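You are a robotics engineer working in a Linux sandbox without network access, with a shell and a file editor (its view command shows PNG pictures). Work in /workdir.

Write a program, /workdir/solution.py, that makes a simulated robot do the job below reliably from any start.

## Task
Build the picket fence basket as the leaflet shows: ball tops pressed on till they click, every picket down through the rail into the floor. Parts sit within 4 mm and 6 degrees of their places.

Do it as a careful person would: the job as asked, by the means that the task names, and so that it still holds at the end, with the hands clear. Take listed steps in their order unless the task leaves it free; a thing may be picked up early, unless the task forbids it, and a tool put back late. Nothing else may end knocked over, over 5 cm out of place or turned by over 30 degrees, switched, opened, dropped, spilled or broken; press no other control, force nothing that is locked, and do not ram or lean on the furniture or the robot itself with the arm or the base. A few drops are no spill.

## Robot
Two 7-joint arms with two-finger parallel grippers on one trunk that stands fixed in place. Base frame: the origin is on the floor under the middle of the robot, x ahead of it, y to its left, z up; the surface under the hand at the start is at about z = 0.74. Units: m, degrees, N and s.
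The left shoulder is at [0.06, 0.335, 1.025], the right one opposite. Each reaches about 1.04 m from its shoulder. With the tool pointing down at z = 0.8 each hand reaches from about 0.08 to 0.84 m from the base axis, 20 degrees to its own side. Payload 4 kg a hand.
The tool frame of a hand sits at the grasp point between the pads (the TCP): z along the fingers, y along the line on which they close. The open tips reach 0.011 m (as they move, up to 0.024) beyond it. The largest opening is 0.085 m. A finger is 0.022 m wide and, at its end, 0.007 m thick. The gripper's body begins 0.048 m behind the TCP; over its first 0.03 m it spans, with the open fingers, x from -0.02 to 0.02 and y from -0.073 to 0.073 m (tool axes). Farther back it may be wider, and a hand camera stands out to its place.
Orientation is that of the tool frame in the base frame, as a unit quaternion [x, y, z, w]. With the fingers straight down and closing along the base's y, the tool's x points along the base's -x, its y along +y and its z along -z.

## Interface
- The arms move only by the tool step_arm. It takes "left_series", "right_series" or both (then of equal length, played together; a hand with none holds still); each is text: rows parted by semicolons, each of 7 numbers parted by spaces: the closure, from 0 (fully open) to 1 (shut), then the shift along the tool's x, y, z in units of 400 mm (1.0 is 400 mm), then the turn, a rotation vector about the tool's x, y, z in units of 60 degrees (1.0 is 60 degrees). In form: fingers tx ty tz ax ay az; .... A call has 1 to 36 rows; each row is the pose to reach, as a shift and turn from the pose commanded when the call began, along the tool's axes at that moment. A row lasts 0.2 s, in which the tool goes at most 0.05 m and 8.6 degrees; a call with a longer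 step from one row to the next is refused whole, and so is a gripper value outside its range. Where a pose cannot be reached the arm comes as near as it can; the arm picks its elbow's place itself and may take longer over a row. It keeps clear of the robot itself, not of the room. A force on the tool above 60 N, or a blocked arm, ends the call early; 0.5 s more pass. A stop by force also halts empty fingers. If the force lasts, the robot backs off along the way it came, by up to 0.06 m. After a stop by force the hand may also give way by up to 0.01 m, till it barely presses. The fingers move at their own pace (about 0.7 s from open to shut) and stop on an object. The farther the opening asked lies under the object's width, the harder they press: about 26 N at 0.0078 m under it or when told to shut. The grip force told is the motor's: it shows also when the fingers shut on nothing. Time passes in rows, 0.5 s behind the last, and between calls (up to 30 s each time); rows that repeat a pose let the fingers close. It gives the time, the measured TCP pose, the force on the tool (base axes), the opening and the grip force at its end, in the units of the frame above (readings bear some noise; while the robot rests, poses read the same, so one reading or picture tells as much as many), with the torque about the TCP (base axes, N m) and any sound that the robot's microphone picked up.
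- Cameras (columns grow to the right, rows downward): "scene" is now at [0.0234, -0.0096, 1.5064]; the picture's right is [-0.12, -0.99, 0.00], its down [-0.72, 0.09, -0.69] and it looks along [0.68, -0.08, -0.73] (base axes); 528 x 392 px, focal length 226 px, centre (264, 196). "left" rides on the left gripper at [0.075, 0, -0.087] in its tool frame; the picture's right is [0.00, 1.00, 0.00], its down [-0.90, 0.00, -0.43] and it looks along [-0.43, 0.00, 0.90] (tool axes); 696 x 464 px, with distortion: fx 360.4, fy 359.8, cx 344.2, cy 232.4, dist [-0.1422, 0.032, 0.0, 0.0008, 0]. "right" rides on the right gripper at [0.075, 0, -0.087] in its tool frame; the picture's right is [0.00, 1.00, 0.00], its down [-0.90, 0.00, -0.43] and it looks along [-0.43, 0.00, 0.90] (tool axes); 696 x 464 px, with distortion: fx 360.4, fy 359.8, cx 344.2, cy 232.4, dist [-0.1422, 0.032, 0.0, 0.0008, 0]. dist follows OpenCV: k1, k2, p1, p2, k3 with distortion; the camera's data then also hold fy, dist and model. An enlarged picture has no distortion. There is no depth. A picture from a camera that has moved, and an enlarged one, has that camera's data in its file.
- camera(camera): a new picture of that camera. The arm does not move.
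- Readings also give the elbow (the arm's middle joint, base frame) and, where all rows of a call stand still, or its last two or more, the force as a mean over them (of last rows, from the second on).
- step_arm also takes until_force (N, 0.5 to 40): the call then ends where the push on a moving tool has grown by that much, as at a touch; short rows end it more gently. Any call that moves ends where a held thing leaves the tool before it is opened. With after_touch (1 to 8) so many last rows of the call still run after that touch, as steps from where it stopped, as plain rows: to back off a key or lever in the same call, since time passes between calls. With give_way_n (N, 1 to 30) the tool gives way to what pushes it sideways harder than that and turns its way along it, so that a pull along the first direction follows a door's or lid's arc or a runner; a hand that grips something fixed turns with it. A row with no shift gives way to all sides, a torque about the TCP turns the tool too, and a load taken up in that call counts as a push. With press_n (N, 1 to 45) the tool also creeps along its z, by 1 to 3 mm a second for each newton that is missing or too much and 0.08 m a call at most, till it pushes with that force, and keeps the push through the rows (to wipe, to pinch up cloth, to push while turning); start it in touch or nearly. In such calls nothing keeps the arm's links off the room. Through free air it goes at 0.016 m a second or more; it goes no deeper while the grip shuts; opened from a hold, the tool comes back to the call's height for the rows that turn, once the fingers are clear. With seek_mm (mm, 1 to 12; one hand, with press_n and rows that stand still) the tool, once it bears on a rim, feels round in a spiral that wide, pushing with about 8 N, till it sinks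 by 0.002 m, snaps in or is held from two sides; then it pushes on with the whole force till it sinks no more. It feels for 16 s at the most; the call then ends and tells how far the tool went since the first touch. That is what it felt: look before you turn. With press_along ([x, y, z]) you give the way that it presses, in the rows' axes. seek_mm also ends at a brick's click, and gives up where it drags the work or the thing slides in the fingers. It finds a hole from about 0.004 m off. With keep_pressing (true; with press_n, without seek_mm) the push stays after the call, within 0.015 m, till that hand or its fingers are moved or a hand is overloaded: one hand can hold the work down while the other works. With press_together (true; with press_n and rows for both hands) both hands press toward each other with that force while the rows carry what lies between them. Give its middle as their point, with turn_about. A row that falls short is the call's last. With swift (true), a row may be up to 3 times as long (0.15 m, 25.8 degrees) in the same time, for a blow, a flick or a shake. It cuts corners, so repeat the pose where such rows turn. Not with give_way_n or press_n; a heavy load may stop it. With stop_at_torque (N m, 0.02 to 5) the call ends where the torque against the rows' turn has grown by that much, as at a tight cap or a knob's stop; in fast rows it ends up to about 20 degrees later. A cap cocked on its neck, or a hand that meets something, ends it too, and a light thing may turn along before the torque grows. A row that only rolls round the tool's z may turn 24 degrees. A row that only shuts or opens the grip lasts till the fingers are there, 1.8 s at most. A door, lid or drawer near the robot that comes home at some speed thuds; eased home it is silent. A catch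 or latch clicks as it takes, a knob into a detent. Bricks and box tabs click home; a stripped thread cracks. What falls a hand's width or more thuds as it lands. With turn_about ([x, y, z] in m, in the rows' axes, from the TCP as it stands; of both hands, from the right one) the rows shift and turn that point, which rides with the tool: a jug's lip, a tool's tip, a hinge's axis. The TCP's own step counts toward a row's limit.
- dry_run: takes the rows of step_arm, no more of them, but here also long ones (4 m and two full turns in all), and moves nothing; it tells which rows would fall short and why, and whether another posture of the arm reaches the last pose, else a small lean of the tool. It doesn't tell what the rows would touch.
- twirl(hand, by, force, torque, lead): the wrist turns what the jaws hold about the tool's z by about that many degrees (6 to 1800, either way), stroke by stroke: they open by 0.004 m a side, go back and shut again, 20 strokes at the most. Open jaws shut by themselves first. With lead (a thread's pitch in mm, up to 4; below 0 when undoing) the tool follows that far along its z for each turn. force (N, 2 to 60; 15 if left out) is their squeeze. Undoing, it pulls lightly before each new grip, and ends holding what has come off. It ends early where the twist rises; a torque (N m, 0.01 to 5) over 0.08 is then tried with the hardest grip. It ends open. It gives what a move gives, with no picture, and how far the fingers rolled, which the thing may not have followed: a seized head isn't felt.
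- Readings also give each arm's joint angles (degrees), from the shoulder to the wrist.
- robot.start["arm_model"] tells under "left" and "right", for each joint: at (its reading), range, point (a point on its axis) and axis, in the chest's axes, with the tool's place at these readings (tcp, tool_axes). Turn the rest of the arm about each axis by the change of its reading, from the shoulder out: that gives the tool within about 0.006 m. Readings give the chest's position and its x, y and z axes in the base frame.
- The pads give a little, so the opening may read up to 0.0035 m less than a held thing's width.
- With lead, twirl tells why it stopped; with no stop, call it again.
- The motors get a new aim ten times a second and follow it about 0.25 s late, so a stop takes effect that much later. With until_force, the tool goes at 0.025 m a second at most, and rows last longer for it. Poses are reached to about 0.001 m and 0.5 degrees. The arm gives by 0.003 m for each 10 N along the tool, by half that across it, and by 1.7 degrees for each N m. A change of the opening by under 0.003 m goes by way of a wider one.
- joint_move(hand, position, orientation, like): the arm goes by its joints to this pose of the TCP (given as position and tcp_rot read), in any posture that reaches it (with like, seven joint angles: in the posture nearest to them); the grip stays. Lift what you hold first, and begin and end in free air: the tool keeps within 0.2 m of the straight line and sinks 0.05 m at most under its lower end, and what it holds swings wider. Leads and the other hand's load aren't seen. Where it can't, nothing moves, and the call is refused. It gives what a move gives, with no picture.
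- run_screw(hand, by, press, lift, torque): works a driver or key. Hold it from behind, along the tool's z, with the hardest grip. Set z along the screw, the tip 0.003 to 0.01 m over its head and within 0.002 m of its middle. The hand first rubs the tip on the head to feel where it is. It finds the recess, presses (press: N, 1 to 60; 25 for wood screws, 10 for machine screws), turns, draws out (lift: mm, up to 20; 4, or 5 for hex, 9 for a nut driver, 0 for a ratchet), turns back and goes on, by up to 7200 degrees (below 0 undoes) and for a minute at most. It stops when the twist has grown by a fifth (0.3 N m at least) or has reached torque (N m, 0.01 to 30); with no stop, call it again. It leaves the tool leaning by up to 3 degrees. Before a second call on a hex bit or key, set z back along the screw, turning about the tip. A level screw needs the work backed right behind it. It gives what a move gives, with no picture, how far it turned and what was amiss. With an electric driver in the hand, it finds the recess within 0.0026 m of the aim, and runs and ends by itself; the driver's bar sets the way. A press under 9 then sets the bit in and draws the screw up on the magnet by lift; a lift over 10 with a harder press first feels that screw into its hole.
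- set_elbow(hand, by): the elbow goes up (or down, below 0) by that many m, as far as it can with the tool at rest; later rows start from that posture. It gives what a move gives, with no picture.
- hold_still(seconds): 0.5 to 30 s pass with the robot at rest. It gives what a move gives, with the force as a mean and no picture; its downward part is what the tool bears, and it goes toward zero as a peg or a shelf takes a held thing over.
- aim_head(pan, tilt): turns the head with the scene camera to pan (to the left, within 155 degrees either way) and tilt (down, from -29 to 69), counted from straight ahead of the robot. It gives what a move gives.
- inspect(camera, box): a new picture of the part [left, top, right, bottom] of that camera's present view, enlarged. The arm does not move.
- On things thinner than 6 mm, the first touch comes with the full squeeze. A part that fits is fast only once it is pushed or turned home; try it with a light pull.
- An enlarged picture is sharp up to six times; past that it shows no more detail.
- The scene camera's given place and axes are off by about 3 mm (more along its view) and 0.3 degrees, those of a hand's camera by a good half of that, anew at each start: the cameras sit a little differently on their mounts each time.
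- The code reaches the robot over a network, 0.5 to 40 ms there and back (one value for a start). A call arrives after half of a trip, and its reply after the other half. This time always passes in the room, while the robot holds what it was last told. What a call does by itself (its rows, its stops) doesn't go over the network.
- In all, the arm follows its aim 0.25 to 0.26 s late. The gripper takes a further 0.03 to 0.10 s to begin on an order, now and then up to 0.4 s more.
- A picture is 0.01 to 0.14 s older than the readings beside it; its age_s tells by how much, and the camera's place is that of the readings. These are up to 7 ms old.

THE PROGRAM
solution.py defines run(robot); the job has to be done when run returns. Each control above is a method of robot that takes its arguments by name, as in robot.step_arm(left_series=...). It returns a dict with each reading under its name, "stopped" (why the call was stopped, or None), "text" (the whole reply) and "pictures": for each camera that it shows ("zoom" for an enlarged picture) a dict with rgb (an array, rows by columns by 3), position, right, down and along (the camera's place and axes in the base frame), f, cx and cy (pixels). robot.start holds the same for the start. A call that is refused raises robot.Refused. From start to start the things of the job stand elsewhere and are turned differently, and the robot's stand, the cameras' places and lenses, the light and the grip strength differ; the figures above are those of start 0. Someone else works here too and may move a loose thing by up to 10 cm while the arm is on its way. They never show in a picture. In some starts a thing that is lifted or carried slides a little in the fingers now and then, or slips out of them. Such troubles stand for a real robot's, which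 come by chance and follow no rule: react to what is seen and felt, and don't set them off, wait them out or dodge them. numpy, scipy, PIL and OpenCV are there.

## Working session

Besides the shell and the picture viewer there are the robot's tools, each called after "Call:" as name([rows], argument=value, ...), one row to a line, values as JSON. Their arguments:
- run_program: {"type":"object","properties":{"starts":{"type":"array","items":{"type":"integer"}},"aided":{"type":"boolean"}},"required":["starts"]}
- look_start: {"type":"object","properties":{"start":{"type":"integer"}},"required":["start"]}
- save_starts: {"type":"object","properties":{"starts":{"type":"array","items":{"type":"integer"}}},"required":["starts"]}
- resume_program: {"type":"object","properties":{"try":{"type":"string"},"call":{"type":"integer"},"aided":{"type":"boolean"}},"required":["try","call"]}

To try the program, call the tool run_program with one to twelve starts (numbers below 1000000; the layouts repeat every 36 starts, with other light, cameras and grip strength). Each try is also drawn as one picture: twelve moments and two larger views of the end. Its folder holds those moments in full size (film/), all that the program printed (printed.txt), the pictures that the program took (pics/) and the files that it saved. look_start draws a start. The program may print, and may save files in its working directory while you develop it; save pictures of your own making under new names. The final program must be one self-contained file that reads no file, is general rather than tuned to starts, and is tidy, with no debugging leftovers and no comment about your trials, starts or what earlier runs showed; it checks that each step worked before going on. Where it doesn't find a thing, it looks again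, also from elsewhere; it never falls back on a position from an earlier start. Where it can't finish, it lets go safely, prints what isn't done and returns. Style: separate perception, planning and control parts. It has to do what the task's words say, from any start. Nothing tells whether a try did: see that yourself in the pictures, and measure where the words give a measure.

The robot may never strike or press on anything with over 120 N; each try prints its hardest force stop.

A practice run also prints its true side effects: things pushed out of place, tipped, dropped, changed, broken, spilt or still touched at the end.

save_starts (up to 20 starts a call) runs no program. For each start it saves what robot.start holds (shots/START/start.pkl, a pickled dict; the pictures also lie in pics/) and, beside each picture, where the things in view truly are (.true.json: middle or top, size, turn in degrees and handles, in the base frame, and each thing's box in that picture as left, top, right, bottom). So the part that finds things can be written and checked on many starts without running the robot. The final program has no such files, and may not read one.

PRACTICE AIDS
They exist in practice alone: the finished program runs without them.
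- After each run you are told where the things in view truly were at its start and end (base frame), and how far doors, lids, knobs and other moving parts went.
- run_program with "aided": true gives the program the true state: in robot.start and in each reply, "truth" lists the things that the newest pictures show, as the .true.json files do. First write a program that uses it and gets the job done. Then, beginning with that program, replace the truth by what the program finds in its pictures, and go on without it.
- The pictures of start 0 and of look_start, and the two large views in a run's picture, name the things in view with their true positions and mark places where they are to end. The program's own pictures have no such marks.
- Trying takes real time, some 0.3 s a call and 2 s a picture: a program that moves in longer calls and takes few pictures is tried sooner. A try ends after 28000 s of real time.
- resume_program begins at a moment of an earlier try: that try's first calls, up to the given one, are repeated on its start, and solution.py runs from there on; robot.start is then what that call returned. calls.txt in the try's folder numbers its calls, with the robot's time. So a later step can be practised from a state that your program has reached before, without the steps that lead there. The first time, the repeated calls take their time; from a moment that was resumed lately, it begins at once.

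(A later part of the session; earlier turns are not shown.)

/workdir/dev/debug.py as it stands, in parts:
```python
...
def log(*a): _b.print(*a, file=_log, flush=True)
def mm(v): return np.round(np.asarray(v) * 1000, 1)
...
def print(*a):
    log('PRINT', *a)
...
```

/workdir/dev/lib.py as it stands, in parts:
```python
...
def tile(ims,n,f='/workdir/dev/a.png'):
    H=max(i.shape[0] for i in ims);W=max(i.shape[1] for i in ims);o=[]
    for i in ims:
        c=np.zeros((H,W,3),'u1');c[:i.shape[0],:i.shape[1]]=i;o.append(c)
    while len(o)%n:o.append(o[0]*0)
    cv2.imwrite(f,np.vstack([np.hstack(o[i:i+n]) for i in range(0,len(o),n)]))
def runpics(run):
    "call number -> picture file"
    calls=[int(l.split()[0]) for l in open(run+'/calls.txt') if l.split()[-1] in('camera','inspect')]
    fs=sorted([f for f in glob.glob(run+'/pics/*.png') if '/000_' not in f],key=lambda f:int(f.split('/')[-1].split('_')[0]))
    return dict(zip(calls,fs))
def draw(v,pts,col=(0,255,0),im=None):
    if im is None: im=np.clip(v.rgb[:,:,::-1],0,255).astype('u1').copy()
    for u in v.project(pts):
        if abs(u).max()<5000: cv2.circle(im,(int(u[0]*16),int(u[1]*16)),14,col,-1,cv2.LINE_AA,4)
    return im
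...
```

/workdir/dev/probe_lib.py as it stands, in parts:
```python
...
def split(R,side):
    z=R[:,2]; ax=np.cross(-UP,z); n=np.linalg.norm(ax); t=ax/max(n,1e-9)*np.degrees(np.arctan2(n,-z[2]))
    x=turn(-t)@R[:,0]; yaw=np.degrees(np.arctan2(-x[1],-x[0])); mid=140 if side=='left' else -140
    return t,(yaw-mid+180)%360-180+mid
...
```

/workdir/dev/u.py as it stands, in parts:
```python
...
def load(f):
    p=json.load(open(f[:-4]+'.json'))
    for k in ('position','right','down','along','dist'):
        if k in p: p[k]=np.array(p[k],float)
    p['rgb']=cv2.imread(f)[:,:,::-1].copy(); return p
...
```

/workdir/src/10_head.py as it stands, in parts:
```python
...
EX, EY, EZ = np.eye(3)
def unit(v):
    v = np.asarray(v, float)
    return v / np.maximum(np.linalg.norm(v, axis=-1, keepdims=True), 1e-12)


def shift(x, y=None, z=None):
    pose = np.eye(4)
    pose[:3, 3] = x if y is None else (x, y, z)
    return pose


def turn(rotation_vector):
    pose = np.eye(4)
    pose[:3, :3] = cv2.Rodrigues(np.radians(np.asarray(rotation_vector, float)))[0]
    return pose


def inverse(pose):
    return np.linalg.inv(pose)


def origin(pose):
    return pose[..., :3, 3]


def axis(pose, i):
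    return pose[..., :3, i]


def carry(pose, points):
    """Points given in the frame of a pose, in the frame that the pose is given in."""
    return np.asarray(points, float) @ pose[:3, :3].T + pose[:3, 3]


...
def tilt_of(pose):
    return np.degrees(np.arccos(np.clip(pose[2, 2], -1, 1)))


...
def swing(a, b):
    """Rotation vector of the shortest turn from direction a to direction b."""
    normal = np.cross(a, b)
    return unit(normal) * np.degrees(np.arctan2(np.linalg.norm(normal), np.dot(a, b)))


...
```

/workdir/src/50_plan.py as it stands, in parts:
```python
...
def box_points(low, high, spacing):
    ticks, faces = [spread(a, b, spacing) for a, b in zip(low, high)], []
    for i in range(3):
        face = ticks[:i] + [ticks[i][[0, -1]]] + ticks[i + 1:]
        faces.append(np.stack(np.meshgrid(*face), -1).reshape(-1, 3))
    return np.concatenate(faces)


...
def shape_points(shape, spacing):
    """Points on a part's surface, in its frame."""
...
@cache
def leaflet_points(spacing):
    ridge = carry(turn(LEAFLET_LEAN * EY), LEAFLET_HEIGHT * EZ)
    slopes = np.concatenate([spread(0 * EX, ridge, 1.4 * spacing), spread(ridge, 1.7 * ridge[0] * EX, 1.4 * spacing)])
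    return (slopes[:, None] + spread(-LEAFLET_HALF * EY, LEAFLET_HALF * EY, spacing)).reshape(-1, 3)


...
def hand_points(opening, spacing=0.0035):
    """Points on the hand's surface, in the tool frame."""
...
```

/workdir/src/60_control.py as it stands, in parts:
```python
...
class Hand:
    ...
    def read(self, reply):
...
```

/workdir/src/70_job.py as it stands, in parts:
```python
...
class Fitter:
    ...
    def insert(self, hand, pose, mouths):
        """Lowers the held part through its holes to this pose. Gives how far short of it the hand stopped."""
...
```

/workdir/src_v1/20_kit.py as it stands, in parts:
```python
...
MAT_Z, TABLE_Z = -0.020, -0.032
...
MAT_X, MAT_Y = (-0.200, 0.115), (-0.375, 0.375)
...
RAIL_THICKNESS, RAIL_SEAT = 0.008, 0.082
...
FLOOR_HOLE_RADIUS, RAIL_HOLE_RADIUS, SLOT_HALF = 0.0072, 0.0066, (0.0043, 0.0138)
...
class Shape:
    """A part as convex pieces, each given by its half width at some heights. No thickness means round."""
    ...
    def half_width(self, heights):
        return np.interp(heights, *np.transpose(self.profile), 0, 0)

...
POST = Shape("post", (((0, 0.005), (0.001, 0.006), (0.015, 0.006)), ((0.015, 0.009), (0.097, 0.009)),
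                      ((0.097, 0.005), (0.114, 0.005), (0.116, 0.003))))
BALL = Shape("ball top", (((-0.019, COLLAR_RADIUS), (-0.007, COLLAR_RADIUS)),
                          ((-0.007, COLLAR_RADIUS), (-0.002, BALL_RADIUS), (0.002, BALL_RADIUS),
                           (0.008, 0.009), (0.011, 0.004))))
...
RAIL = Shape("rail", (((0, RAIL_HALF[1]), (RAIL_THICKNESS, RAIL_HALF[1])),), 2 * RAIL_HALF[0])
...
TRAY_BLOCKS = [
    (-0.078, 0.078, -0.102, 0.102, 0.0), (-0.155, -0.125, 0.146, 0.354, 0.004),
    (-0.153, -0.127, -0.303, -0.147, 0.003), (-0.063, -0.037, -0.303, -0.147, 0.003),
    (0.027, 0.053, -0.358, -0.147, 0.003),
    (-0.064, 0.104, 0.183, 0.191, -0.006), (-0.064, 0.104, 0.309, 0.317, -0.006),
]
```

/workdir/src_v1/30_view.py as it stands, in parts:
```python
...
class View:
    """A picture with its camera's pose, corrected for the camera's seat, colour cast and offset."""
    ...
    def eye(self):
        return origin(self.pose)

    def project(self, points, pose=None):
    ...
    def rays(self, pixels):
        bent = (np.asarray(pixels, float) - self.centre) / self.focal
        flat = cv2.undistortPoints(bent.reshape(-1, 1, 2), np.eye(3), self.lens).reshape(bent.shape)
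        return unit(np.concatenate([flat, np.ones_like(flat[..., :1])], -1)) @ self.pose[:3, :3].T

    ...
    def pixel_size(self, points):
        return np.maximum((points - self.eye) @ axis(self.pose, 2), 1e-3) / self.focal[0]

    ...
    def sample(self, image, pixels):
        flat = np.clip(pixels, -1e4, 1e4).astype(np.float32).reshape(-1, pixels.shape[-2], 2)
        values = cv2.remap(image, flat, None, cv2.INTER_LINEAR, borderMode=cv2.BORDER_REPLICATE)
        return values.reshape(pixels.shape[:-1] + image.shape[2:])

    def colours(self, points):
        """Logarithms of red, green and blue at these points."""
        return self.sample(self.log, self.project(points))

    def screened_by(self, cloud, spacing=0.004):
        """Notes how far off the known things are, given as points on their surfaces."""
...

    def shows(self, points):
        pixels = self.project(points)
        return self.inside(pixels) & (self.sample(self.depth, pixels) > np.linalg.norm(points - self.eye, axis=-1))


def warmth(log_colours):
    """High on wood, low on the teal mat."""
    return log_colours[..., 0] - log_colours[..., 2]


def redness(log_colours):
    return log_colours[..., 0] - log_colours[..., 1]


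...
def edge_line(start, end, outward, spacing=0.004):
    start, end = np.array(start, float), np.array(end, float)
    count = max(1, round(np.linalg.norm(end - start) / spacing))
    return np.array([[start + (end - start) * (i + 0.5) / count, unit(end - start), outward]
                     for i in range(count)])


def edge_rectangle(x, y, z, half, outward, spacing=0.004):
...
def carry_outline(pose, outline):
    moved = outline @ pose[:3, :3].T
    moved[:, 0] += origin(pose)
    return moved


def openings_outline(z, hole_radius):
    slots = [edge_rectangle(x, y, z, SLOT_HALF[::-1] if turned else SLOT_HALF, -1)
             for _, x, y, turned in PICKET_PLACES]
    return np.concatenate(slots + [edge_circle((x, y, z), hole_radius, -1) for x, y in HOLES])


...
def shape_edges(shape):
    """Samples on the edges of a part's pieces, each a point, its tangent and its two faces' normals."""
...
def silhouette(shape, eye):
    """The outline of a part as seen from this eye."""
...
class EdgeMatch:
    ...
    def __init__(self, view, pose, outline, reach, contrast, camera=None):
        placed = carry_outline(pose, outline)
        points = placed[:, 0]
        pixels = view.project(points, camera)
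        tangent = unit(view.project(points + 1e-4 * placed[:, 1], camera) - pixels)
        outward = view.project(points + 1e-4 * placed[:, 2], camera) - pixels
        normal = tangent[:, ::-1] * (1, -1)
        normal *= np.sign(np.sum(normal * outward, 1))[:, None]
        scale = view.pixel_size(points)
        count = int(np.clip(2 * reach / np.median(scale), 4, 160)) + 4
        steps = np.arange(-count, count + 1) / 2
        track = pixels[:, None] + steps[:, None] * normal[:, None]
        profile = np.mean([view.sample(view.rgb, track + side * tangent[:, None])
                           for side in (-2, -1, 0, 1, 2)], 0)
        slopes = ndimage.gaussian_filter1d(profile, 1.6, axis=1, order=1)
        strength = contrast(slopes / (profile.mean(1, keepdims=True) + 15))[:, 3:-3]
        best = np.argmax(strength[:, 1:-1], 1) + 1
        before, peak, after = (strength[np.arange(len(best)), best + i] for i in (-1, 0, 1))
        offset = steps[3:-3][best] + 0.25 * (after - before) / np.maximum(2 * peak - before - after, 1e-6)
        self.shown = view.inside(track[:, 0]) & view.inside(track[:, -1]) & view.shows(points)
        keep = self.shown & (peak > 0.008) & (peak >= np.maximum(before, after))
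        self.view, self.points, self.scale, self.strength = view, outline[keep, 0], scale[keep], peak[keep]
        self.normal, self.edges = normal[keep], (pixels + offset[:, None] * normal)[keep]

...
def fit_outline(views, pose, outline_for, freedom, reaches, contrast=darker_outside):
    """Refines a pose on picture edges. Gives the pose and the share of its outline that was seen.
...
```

View /workdir/dev/a.png

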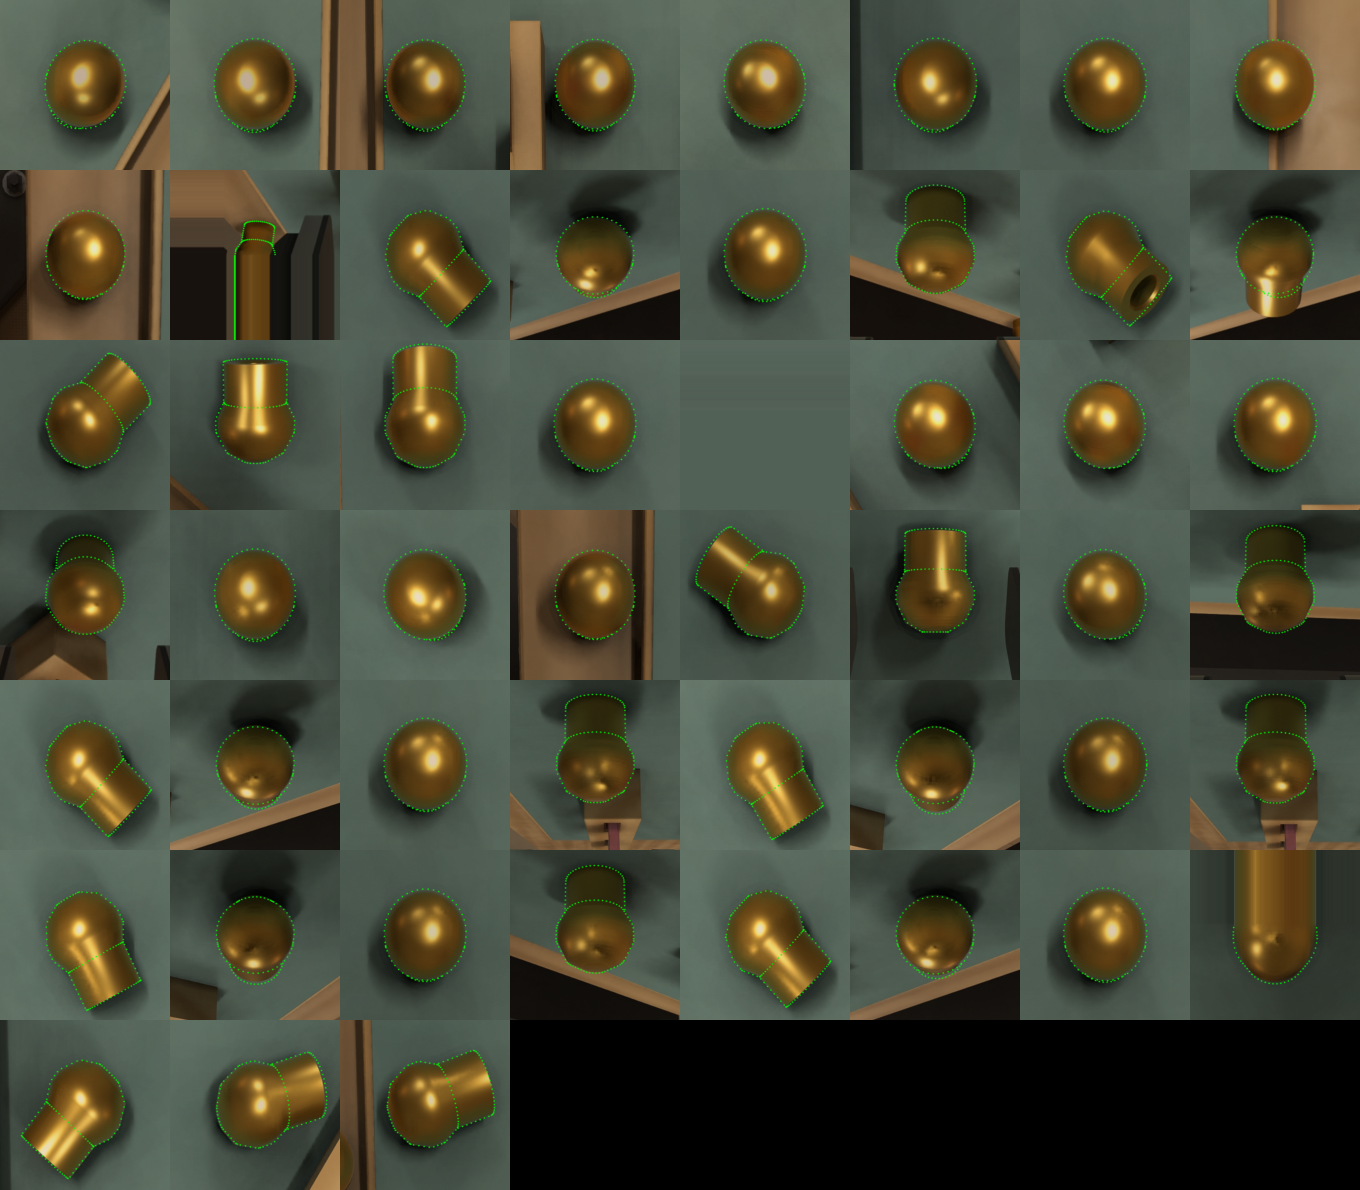

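```bash
cd /workdir && cat > dev/t_f0.py <<'E'
exec(open('/workdir/dev/lib.py').read())
def fells(pat):
    for f in sorted(glob.glob(f'/workdir/runs/{pat}/*_fell.pkl')):
        run=f.rsplit('/',1)[0]; R=runpics(run); sh,t=pickle.load(open(f,'rb'))
        yield f[14:],[(c,View(load(R[n]),*st['cams'][c]),st) for n,c,st in sh],t
if __name__=='__main__':
    ims=[]
    for name,sh,t in list(fells(sys.argv[1]))[int(sys.argv[2]):int(sys.argv[3])]:
        print(name,len(sh),t)
        for i in (0,3,4,7):
            if i<len(sh):
                v=sh[i][1]; im=np.clip(v.rgb[:,:,::-1],0,255).astype('u1').copy(); u=v.project(np.array(t['centre'])); cv2.circle(im,u.astype(int),5,(0,255,0),1); ims.append(cv2.resize(im,(390,260),interpolation=cv2.INTER_AREA))
    tile(ims,4)
E
python dev/t_f0.py '015_*' 0 7
```

```text
015_start1/088_fell.pkl 10 {'name': 'fence post', 'centre': [0.604, 0.044, 0.781], 'size': [0.018, 0.018, 0.116], 'yaw': -140.0, 'tilt': 90, 'foot_top_z': [0.768, 0.794]}
015_start1/111_fell.pkl 10 {'name': 'fence post', 'centre': [0.466, 0.261, 0.761], 'size': [0.018, 0.018, 0.116], 'yaw': -150.0, 'tilt': 90, 'foot_top_z': [0.749, 0.773]}
015_start1/134_fell.pkl 10 {'name': 'fence post', 'centre': [0.41, 0.249, 0.813], 'size': [0.018, 0.018, 0.116], 'yaw': -103.0, 'tilt': 0, 'foot_top_z': [0.755, 0.871]}
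015_start13/195_fell.pkl 10 {'name': 'fence picket', 'centre': [0.525, -0.1, 0.754], 'size': [0.024, 0.005, 0.14], 'yaw': -91.0, 'tilt': 90, 'foot_top_z': [0.752, 0.757]}
015_start13/403_fell.pkl 10 {'name': 'fence picket', 'centre': [0.474, 0.103, 0.841], 'size': [0.024, 0.005, 0.14], 'yaw': 1.0, 'tilt': 9, 'foot_top_z': [0.772, 0.911]}
015_start13/443_fell.pkl 10 {'name': 'fence picket', 'centre': [0.522, -0.075, 0.822], 'size': [0.024, 0.005, 0.14], 'yaw': -3.0, 'tilt': 6, 'foot_top_z': [0.752, 0.892]}
015_start13/467_fell.pkl 10 {'name': 'fence picket', 'centre': [0.495, -0.139, 0.826], 'size': [0.024, 0.005, 0.14], 'yaw': -90.0, 'tilt': 43, 'foot_top_z': [0.773, 0.879]}
```

View /workdir/dev/a.png

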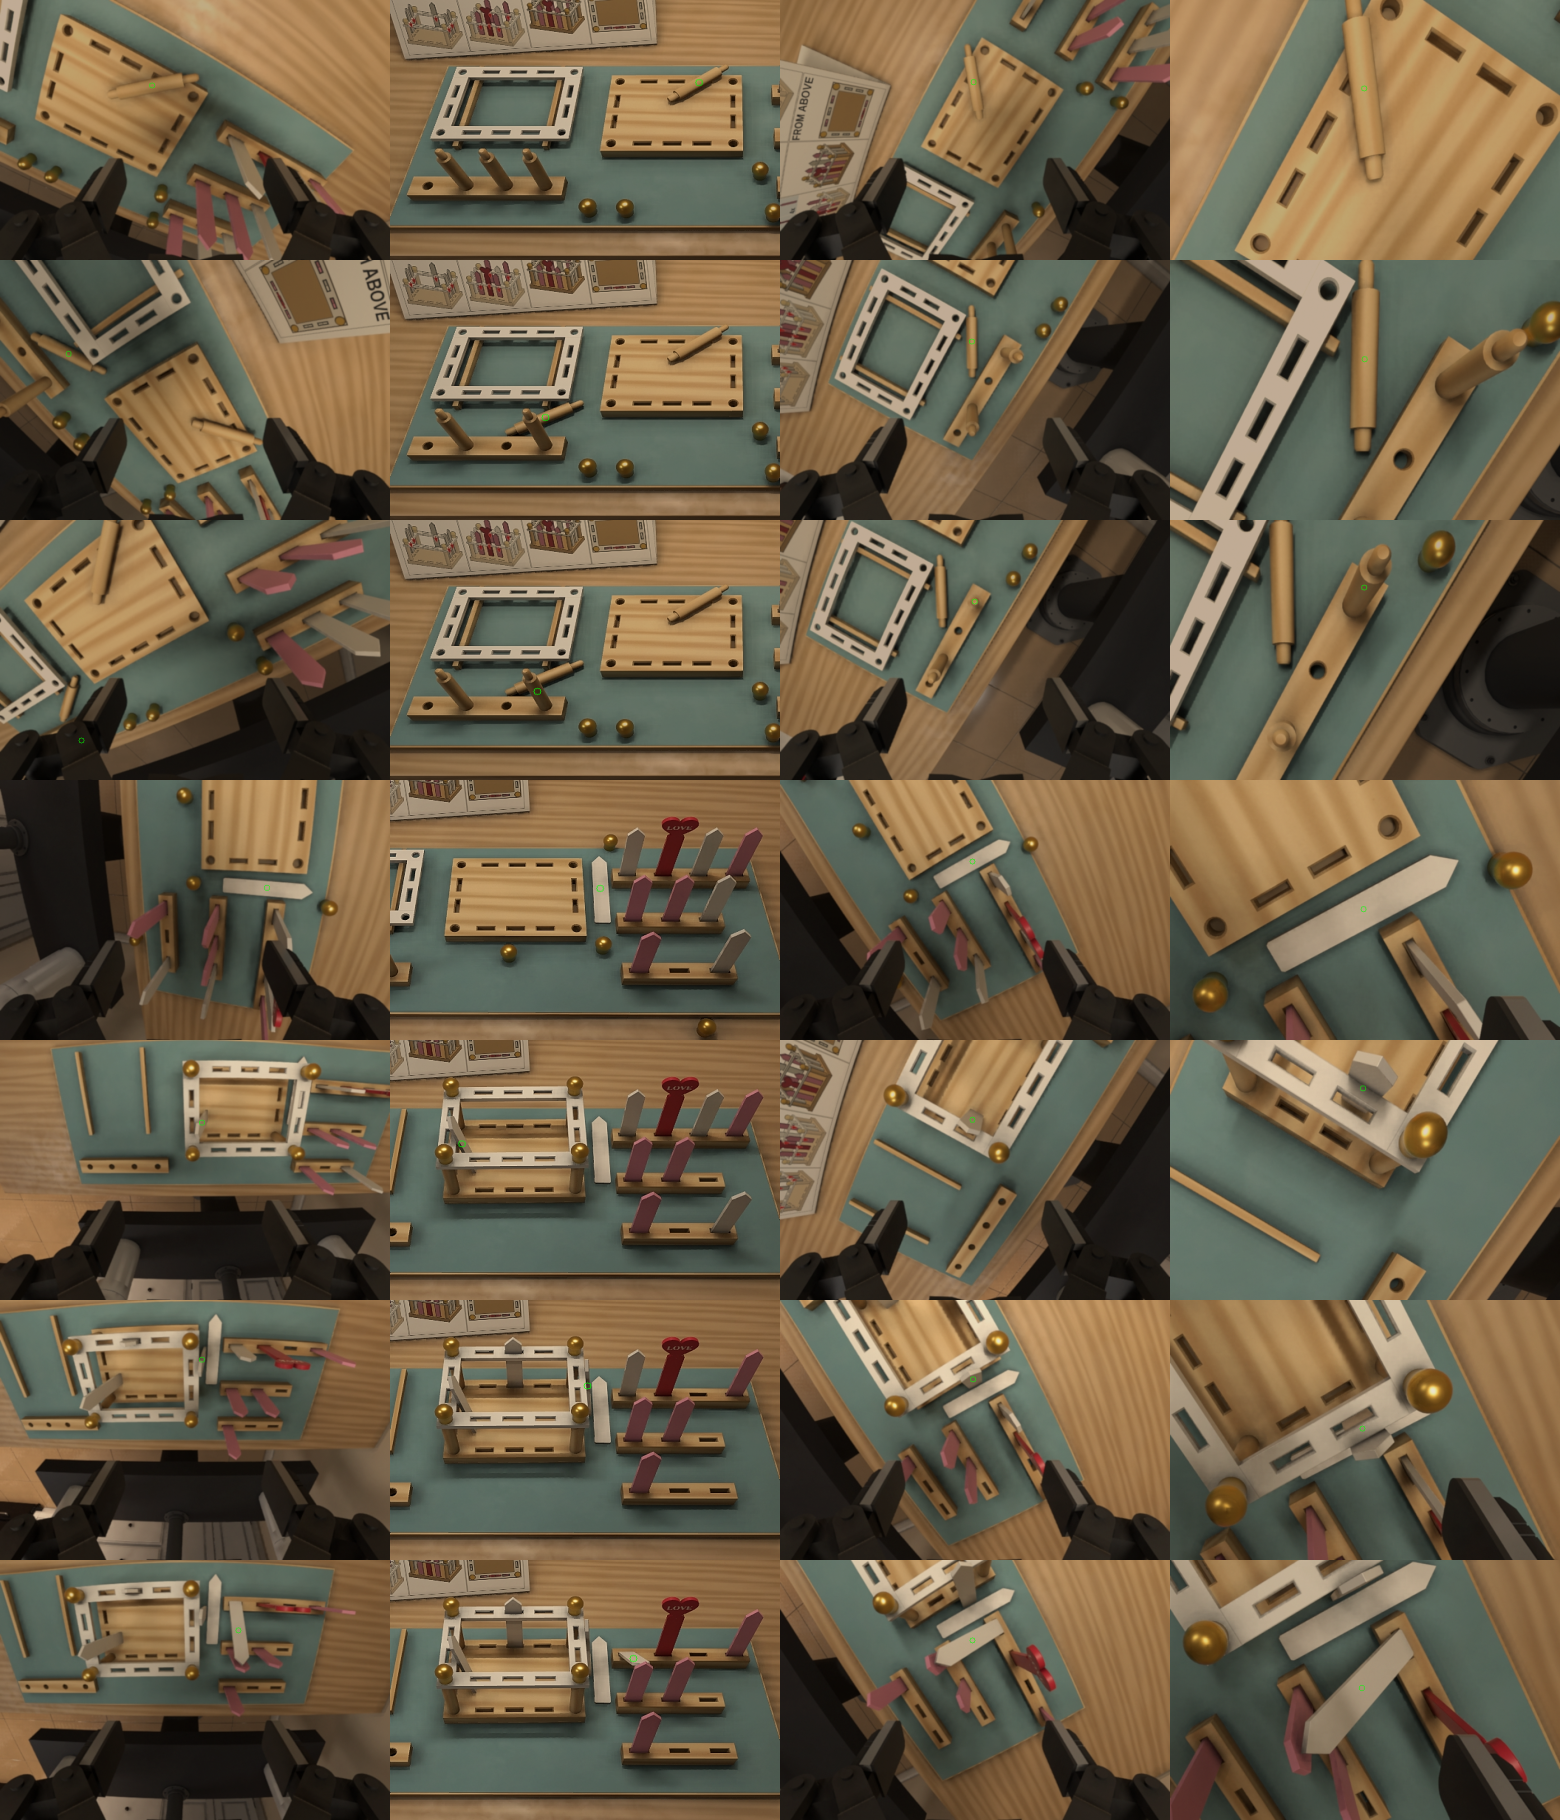

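```bash
cd /workdir && cat > dev/t_col.py <<'E'
import sys; sys.path.insert(0,'/workdir/dev')
from t_f0 import *
import matplotlib; matplotlib.use('Agg'); import matplotlib.pyplot as plt
E
python -c "import matplotlib" ; cat > dev/t_col.py <<'E'
import sys; sys.path.insert(0,'/workdir/dev')
from t_f0 import *
D=defaultdict(list)
for name,sh,t in fells(sys.argv[1]):
    for c,v,st in sh[::2]:
        parts=[(SH[n],p,col) for n,p,col,f in st['parts'] if n in SH]
        cl=[carry(p,shape_points(s,0.004)) for s,p,_ in parts]+[carry(h[0],hand_points(round(h[1],3))) for h in st['hands'].values()]
        v.screened_by(np.concatenate(cl))
        for s,p,col in parts:
            if s is BALL: continue
            P=carry(p,[(0,0,z) for z in np.linspace(.04,.09 if s is POST else .12,6)] if s is not RAIL else [(x,y,.008) for x in(-.064,.064) for y in (-.0215,.0215,.068,-.068)])
            sight=unit(v.eye-P)
            if s.thickness and s is not RAIL and abs(sight[0]@axis(p,0))<0.3: continue
            ok=v.shows(P+sight*0.022)
            D[col or s.name]+=list(v.colours(P)[ok])
        if t['tilt']>40:
            P=np.array([t['centre']]*3)
            D[(st['colour'] or st['shape'])+'*']+=list(v.colours(P)[v.shows(P)])
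cols=dict(white=(255,255,255),pink=(200,120,255),red=(0,0,255),post=(0,200,255),rail=(255,200,100))
ims=[np.zeros((600,600,3),'u1') for _ in range(2)]
for im in ims:
    for g in range(0,600,100): cv2.line(im,(g,0),(g,600),(50,50,50)); cv2.line(im,(0,g),(600,g),(50,50,50))
for k,a in D.items():
    a=np.array(a); r,y,L=redness(a),a[:,1]-a[:,2],a[:,1]
    print(k,len(a),'r',np.percentile(r,[5,50,95]),'y',np.percentile(y,[5,50,95]),'L',np.percentile(L,[5,50,95]))
    for rr,yy,ll in zip(r,y,L):
        cv2.circle(ims[0],(int(100+rr*400),int(500-yy*500)),3 if '*' in k else 1,cols[k.strip('*')],1)
        cv2.circle(ims[1],(int((ll-3)*200),int(500-yy*500)),3 if '*' in k else 1,cols[k.strip('*')],1)
tile(ims,2)
E
python dev/t_col.py '015_*'
```

```text
post 204 r [0.232 0.287 0.357] y [0.395 0.503 0.604] L [3.87  4.074 4.739]
rail 186 r [0.084 0.094 0.107] y [0.135 0.151 0.167] L [4.982 5.207 5.338]
pink 95 r [0.487 0.523 0.548] y [0.029 0.054 0.095] L [4.072 4.265 4.438]
white 98 r [0.122 0.141 0.172] y [0.197 0.226 0.264] L [4.375 4.588 4.796]
post* 30 r [0.219 0.233 0.272] y [0.392 0.411 0.481] L [4.615 5.007 5.077]
red 14 r [0.826 0.885 0.975] y [0.057 0.099 0.167] L [3.442 3.54  3.593]
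white* 33 r [0.096 0.107 0.113] y [0.154 0.171 0.181] L [5.029 5.148 5.264]Traceback (most recent call last):
  File "<string>", line 1, in <module>
    import matplotlib
ModuleNotFoundError: No module named 'matplotlib'
```

View /workdir/dev/a.png

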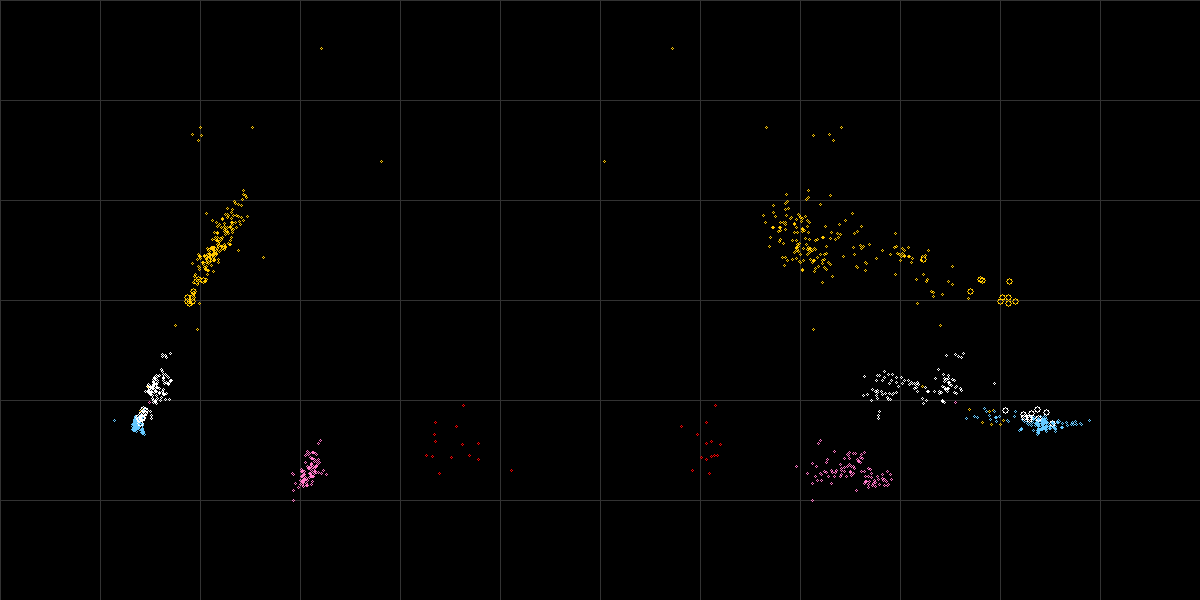

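```bash
cd /workdir && cat > src/45_search.py <<'E'
# The ranges of log(red / green) and log(green / blue) that each paint shows, from full light to shade.
PAINTS = {"white": ((0.02, 0.07), (0.24, 0.33)), "pink": ((0.33, -0.10), (0.70, 0.22)),
          "red": ((0.60, -0.20), (2.00, 0.35)), "wood": ((0.17, 0.32), (0.42, 0.68))}


def has_paint(log_colours, colour):
    tint, (low, high) = -np.diff(log_colours), PAINTS[colour]
    return np.all((tint > low) & (tint < high), -1) & (log_colours[..., 0] > (4.1 if colour == "white" else 3.7))


def straight_edges(view):
    """The picture's straight edges, each as its two end pixels."""
    detector = cv2.createLineSegmentDetector(quant=1.2)
    layers = (90 * (view.log[..., 1] - 2.9), 128 + 130 * (warmth(view.log) - 0.4))
    found = [detector.detect(np.clip(layer, 0, 255).astype(np.uint8))[0] for layer in layers]
    return np.concatenate([np.zeros((0, 1, 4))] + [edges for edges in found if edges is not None]).reshape(-1, 2, 2)


def known_outline(kit, parts, eye):
    """The edges of the tray and of the parts whose poses are known."""
    outlines = [carry_outline(kit, openings_outline(0, FLOOR_HOLE_RADIUS))]
    for x0, x1, y0, y1, top in [(*MAT_X, *MAT_Y, TABLE_Z)] + TRAY_BLOCKS:
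        box = Shape("block", (((MAT_Z, (y1 - y0) / 2), (top, (y1 - y0) / 2)),), x1 - x0)
        parts = parts + [(box, kit @ shift((x0 + x1) / 2, (y0 + y1) / 2, 0))]
    for shape, pose in parts:
        local, edges = carry(inverse(pose), eye), shape_edges(shape)
        facing = np.any(np.sum(edges[:, 2:] * (local - edges[:, :1]), -1) > 0, 1) & bool(shape.thickness)
        outlines += [carry_outline(pose, edges[facing, :3]), carry_outline(pose, silhouette(shape, local))]
    return np.concatenate(outlines)


@cache
def cutout(shape):
    """A part as a flat figure: its rim, points inside it, and the way from its middle plane to a face."""
    if shape is RAIL:
        rims = [edge_rectangle(0, 0, RAIL_THICKNESS / 2, half, outward, 0.025)
                for half, outward in ((RAIL_HALF, 1), (RAIL_WINDOW, -1))]
        return np.concatenate(rims), rims[0][:, 0] - 0.004 * rims[0][:, 2], RAIL_THICKNESS / 2 * EZ
    corners = [(0, width, z) for z, width in ((shape.foot, 0), *shape.profile, (shape.top, 0))]
    side = np.concatenate([edge_line(a, b, unit(np.cross(np.subtract(b, a), EX)), 0.009)
                           for a, b in itertools.pairwise(corners) if np.linalg.norm(np.subtract(b, a)) > 0.0045])
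    inside = np.linspace(shape.foot + 0.004, shape.top - 0.008, 14)[:, None] * EZ
    return np.concatenate([side, side * (1, -1, 1)]), inside, shape.thickness / 2 * EX


class Clues:
    """What a view tells of a missing part: its paint, and edges that no known thing accounts for."""

    BINS = 16

    def __init__(self, view, known, colour):
        self.view, edges = view, straight_edges(view)
        self.paint = has_paint(cv2.GaussianBlur(view.log, (0, 0), 0.8), colour)
        strokes = view.project(known[:, :1] + np.array([[-0.002], [0.002]]) * known[:, 1:2])
        ways = unit(edges[:, 1] - edges[:, 0])
        along = edges[:, 0] + np.linspace(0.05, 0.95, 10)[:, None, None] * (edges[:, 1] - edges[:, 0])
        explained = self.look_up(self.distance_maps(strokes), along, ways) < 2
        painted = np.any([self.paint[self.cells(along + step * ways[:, ::-1] * (1, -1))] for step in (-3, 3)], 0)
        self.edges = edges[(explained.mean(0) < 0.7) & (painted.mean(0) > 0.5)]
        self.to_any, self.to_fresh = self.distance_maps(edges), self.distance_maps(self.edges)

    def bin_of(self, ways):
        return np.arctan2(ways[..., 1], ways[..., 0]) / np.pi * self.BINS

    def cells(self, pixels):
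        index = np.clip(np.rint(pixels), 0, self.view.size - 1).astype(int)
        return index[..., 1], index[..., 0]

    def distance_maps(self, edges):
        """For each direction, how many pixels away the nearest edge of about that direction lies."""
        edges = edges[np.all(self.view.inside(edges, -50), 1)]
        bins, maps = self.bin_of(edges[:, 1] - edges[:, 0]), []
        for number in range(self.BINS):
            alike = np.abs((bins - number + self.BINS / 2) % self.BINS - self.BINS / 2) < 1.1
            drawn = cv2.polylines(np.ones(self.paint.shape, np.uint8), list(np.rint(edges[alike]).astype(np.int32)), False, 0)
            maps.append(np.minimum(cv2.distanceTransform(drawn, cv2.DIST_L2, 3), 99))
        return np.array(maps)

    def look_up(self, maps, pixels, ways):
        return maps[(np.rint(self.bin_of(ways)).astype(int) % self.BINS, *self.cells(pixels))]

    def edge_votes(self, points, tangents, slack):
        """1 on a fresh edge, 0 on a known one or out of sight, below 0 where no edge shows."""
        pixels = self.view.project(points)
        ways = self.view.project(points + 0.001 * tangents) - pixels
        reach = np.maximum(slack / self.view.pixel_size(points), 1.2)
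        fresh, near = (np.exp(-(self.look_up(maps, pixels, ways) / reach) ** 2) for maps in (self.to_fresh, self.to_any))
        return (fresh + 0.5 * (near - 1)) * self.view.shows(points, pixels)

    def votes(self, shape, poses, slack):
        """How well the view bears out each of these poses of a part: at most 1, and 0 if it can't tell."""
        rim, inside, face = cutout(shape)
        axes, places = np.swapaxes(poses[:, :3, :3], 1, 2), origin(poses)[:, None]
        sight = unit(self.view.eye - places[:, 0] - shape.middle @ axes)
        if not shape.thickness:
            across = unit(np.cross(axes[:, 2], sight))
            axes = np.stack([np.cross(across, axes[:, 2]), across, axes[:, 2]], 1)
        local = np.sum(axes * sight[:, None], -1)
        side = -np.sign(local @ face)[:, None] * np.sign(local @ rim[:, 2].T)
        edges = self.edge_votes(places + (rim[:, 0] + side[..., None] * face) @ axes, rim[:, 1] @ axes, slack)
        inside = places + inside @ axes
        pixels = self.view.project(inside)
        paint = np.where(self.paint[self.cells(pixels)], 0.2, -1) * self.view.shows(inside, pixels)
        return 0.8 * np.mean(edges * np.sqrt(1.0001 - (local @ rim[:, 1].T) ** 2), 1) + paint.mean(1)


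def lines_in_space(first, second, floor_z):
    """The stretches of line that fresh edges in two views could have in common, as pairs of ends."""
    a, b = (clues.view.rays(clues.edges[np.linalg.norm(np.diff(clues.edges, axis=1)[:, 0], axis=1) > 10])
            for clues in (first, second))
    planes_a, planes_b = unit(np.cross(a[:, 0], a[:, 1]))[:, None], unit(np.cross(b[:, 0], b[:, 1]))[None]
    base, ways = second.view.eye - first.view.eye, np.cross(planes_a, planes_b)

    def hits(eye, rays, planes, base):
        return eye + rays * ((planes @ base)[..., None] / (np.sum(rays * planes[:, :, None], -1) + 1e-12))[..., None]

    ends = np.concatenate([hits(first.view.eye, a[:, None], planes_b, base),
                           hits(second.view.eye, b[None], planes_a, -base)], 2)
    order = np.argsort(np.sum(ends * ways[:, :, None], -1), -1)
    shared = np.take_along_axis(ends, order[..., 1:3, None], 2)
    lengths, heights = np.linalg.norm(shared[..., 1, :] - shared[..., 0, :], axis=-1), shared[..., 2] - floor_z
    return shared[(order[..., 0] // 2 != order[..., 1] // 2) & (np.linalg.norm(ways, axis=-1) > 0.1)
                  & (lengths > 0.012) & (lengths < 0.21) & np.all((heights > TABLE_Z - 0.005) & (heights < 0.19), -1)]


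def best_lines(all_clues, floor_z, count=14):
    """Distinct lines in space, those first that have most fresh edges along them in all views."""
    lines = np.concatenate([lines_in_space(a, b, floor_z) for a, b in itertools.combinations(all_clues, 2)])
    if not len(lines):
        return
    middles, ways = lines.mean(1), unit(lines[:, 1] - lines[:, 0])
    points = middles[:, None] + np.linspace(-0.06, 0.06, 25)[:, None] * ways[:, None]
    votes = sum(clues.edge_votes(points, ways[:, None], 0.0015) for clues in all_clues)
    support = np.maximum(votes - 1, 0).sum(1)
    while count and support.max() > 1:
        best, count = np.argmax(support), count - 1
        yield middles[best], ways[best]
        support[(np.abs(ways @ ways[best]) > 0.99)
                & (np.linalg.norm(np.cross(middles - middles[best], ways[best]), axis=1) < 0.005)] = 0


def poses_along(shape, point, way):
    """Poses of a part that have one of its long edges on a line."""
    if shape is RAIL:
        edges = [shift(0, 0, RAIL_THICKNESS / 2) @ turn(90 * i * EZ) @ shift(half[i], 0, 0) @ turn(90 * EX)
                 for half in (RAIL_HALF, RAIL_WINDOW) for i in (0, 1)]
    else:
        edges = [shift(shape.middle + shape.half_width(0.05) * EY) @ turn(flip * EY) for flip in (0, 180)]
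    line = shift(point) @ turn(swing(EZ, way))
    rolls = np.array([turn(roll * EZ) for roll in range(0, 360, 15)])
    slides = np.array([shift(slide * EZ) for slide in np.arange(-0.066, 0.067, 0.006)])
    return (line @ rolls[:, None, None] @ slides[:, None] @ inverse(np.array(edges))).reshape(-1, 4, 4)


def search_part(all_clues, shape, floor_z):
    """Poses that a missing part may have, best first, each with its mean vote."""
    random = np.random.default_rng(0)

    def best_of(poses, slack):
        votes = np.mean([clues.votes(shape, poses, slack) for clues in all_clues], 0)
        return votes.max(), poses[np.argmax(votes)]

    def polished(pose):
        for size in (0.004, 0.003, 0.002, 0.002, 0.001, 0.001, 0.0005):
            steps = size * random.normal(size=(250, 6)) * (random.random((250, 6)) < 0.5)
            moves = np.tile(np.eye(4), (250, 1, 1))
            moves[1:, :3, :3] = Rotation.from_rotvec(steps[1:, 3:] * (12, 12, 10 if shape is RAIL else 50)).as_matrix()
            moves[1:, :3, 3] = steps[1:, :3]
            vote, pose = best_of(pose @ shift(shape.middle) @ moves @ shift(-shape.middle), max(size * 0.8, 0.0015))
        return vote, pose

    rough = [best_of(poses_along(shape, *line), 0.003) for line in best_lines(all_clues, floor_z)]
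    return sorted((polished(pose) for _, pose in sorted(rough, key=lambda fit: -fit[0])[:4]), key=lambda fit: -fit[0])


def measure_part(views, shape, pose):
    """Refines a part's pose on close views, trying it both ways up. Also gives the share of it that fits."""
    def outline(eye):
        return carry_outline(shift(-shape.middle), silhouette(shape, eye + shape.middle))

    freedom = [0.004, 0.004, 0.006, 3, 3, 10 if shape.thickness else 0]
    fits = [fit_outline(views, pose @ shift(shape.middle) @ turn(flip * EY), outline, freedom,
                        (0.004, 0.003, 0.002, 0.001), any_change) for flip in (0, 180)[:1 + (shape is POST)]]
    centred, share = max(fits, key=lambda fit: fit[1])
    return centred @ shift(-shape.middle), share


E
python - <<'E'
s=open('/workdir/src/30_view.py').read()
s=s.replace('''    def shows(self, points):
        pixels = self.project(points)
        return self.inside(pixels) & (self.sample(self.depth, pixels) > np.linalg.norm(points - self.eye, axis=-1))''','''    def shows(self, points, pixels):
        distances = np.linalg.norm(points - self.eye, axis=-1)
        return self.inside(pixels) & (self.sample(self.depth, pixels) > distances - 0.004)''')
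s=s.replace("view.shows(points)","view.shows(points, pixels)")
s=s.replace('''        flat = cv2.undistortPoints(bent.reshape(-1, 1, 2), np.eye(3), self.lens).reshape(bent.shape)
''','''        flat = cv2.undistortPoints(bent.reshape(-1, 1, 2), np.eye(3), self.lens).reshape(bent.shape) if bent.size else bent
''')
open('/workdir/src/30_view.py','w').write(s)
s=open('/workdir/src/50_plan.py').read()
s=s.replace('''@cache
def leaflet_points''','''@cache
def tray_points(spacing):
    return np.concatenate([box_points((x0, y0, MAT_Z), (x1, y1, top), spacing) for x0, x1, y0, y1, top in TRAY_BLOCKS])


@cache
def leaflet_points''')
open('/workdir/src/50_plan.py','w').write(s)
E
cat > dev/t_f1.py <<'E'
import sys; sys.path.insert(0,'/workdir/dev')
from t_f0 import *
ims=[]; prev=defaultdict(list)
for name,sh,t in fells(sys.argv[1]):
    t0=time.time(); st=sh[0][2]; shape=SH[st['shape']]; colour=st['colour'] or ('wood' if shape is POST else 'white')
    parts=[(SH[n],p) for n,p,col,f in st['parts'] if n in SH]+prev[name.split('/')[0]]
    for c,v,st in sh:
        v.screened_by(np.concatenate([carry(p,shape_points(s,0.004)) for s,p in parts]+[carry(st['kit'],tray_points(0.004))]+[carry(h[0],hand_points(round(h[1],3))) for h in st['hands'].values()]))
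    C=[Clues(sh[i][1],known_outline(st['kit'],parts,sh[i][1].eye),colour) for i in (3,4,6,8) if i<len(sh)]
    t1=time.time()
    F=search_part(C,shape,origin(st['kit'])[2]); t2=time.time()
    print(name,colour,t['tilt'],[len(c.edges) for c in C],'%.1f %.1f s'%(t1-t0,t2-t1),['%.2f:%.0f'%(v,1000*np.linalg.norm(carry(p,shape.middle)-t['centre'])) for v,p in F])
    if not F: continue
    Z=[sh[i][1] for i in (5,7,9) if i<len(sh)]
    p,share=measure_part(Z,shape,F[0][1]); prev[name.split('/')[0]].append((shape,p))
    z=carry(p,shape_points(shape,0.002))[:,2]
    print('     ',mm(carry(F[0][1],shape.middle)-t['centre']),round(tilt_of(F[0][1]),1),'->',mm(carry(p,shape.middle)-t['centre']),round(tilt_of(p),1),'share %.2f'%share,mm([z.min(),z.max()]),t['foot_top_z'],'slant %.1f'%np.degrees(np.arcsin(p[2,1])),'%.1fs'%(time.time()-t2))
    v=C[1].view; im=np.clip(v.rgb[:,:,::-1],0,255).astype('u1').copy(); cv2.polylines(im,list(C[1].edges.astype('i4')),False,(0,0,255))
    ims.append(cv2.resize(im,(390,260),interpolation=cv2.INTER_AREA))
    v=Z[0]; ims.append(cv2.resize(draw(v,carry(p,silhouette(shape,carry(inverse(p),v.eye))[:,0])),(390,260),interpolation=cv2.INTER_AREA))
tile(ims,4)
E
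python dev/t_f1.py '015_*'
```

```text
015_start1/088_fell.pkl wood 90 [388, 348, 379, 270] 1.4 1.0 s ['0.57:2', '0.43:91', '0.43:90', '0.34:174']
      [ 0.1 -1.6  1.5] 88.4 -> [0.1 0.2 0. ] 90.0 share 0.70 [772. 790.] [0.768, 0.794] slant 31.9 0.2s
015_start1/111_fell.pkl wood 90 [392, 287, 243, 272] 1.1 0.9 s ['0.78:2', '0.78:2', '0.33:249', '0.25:139']
      [-0.8  2.1 -0.2] 90.0 -> [0.  0.4 0.1] 89.9 share 0.91 [752.  770.2] [0.749, 0.773] slant 57.4 0.2s
015_start1/134_fell.pkl wood 0 [399, 244, 201, 242] 1.0 0.8 s ['0.33:320', '0.30:112', '0.28:303', '0.27:88']
      [294.9  98.7 -76.9] 85.2 -> [294.9  98.7 -76.9] 85.2 share 0.00 [723.6 748.3] [0.755, 0.871] slant 47.6 0.1s
015_start13/195_fell.pkl white 90 [128, 86, 91, 113] 1.3 0.9 s ['0.93:2', '0.93:2', '0.92:2', '0.91:2']
      [-1.1 -0.3  1.4] 91.3 -> [-0.6 -0.4 -0.1] 91.1 share 0.70 [746.9 761.1] [0.752, 0.757] slant 16.7 0.1s
015_start13/403_fell.pkl white 9 [183, 399, 354, 373] 1.1 1.1 s ['0.60:251', '0.59:248', '0.57:252', '0.56:259']
      [219.5  84.9 -86.8] 88.9 -> [219.   84.9 -87.2] 89.1 share 0.98 [742.5 764.8] [0.772, 0.911] slant -44.5 0.0s
015_start13/443_fell.pkl white 6 [166, 127, 207, 119] 1.2 0.9 s ['0.31:142', '0.30:58', '0.29:118', '0.27:2']
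      [-94.3  99.6  37.1] 90.0 -> [-97.   89.8  27.4] 88.6 share 0.88 [835.5 863. ] [0.752, 0.892] slant 83.1 0.1s
015_start13/467_fell.pkl white 43 [164, 130, 130, 91] 1.2 0.8 s ['0.47:2', '0.47:2', '0.39:17', '0.24:69']
      [ 0.5 -0.3  1.7] 42.4 -> [ 0.5 -0.3 -0.2] 42.3 share 0.79 [772.3 879.2] [0.773, 0.879] slant -0.3 0.1s
015_start13/502_fell.pkl pink 0 [60, 35, 31, 30] 1.0 0.8 s ['0.27:1', '0.27:1', '0.27:2', '0.27:1']
      [ 0.6 -0.1  1.2] 0.6 -> [-0.1 -0.3 -2.5] 0.1 share 0.93 [749.5 889.5] [0.752, 0.892] slant 0.0 0.1s
015_start14/255_fell.pkl pink 0 [59, 38, 42, 64] 1.1 0.8 s ['0.36:1', '0.36:2', '0.36:1', '0.36:5']
      [ 0.8  0.8 -0.2] 0.8 -> [ 0.4  0.2 -2.2] 0.1 share 0.94 [749.8 889.8] [0.752, 0.892] slant -0.1 0.1s
015_start14/278_fell.pkl white 90 [129, 116, 119, 133] 1.2 0.9 s ['0.92:1', '0.91:3', '0.91:3', '0.90:3']
      [-0.8 -0.   0.9] 88.5 -> [ 0.2 -0.  -0.6] 91.0 share 0.71 [749.5 757.7] [0.752, 0.757] slant 2.1 0.1s
```

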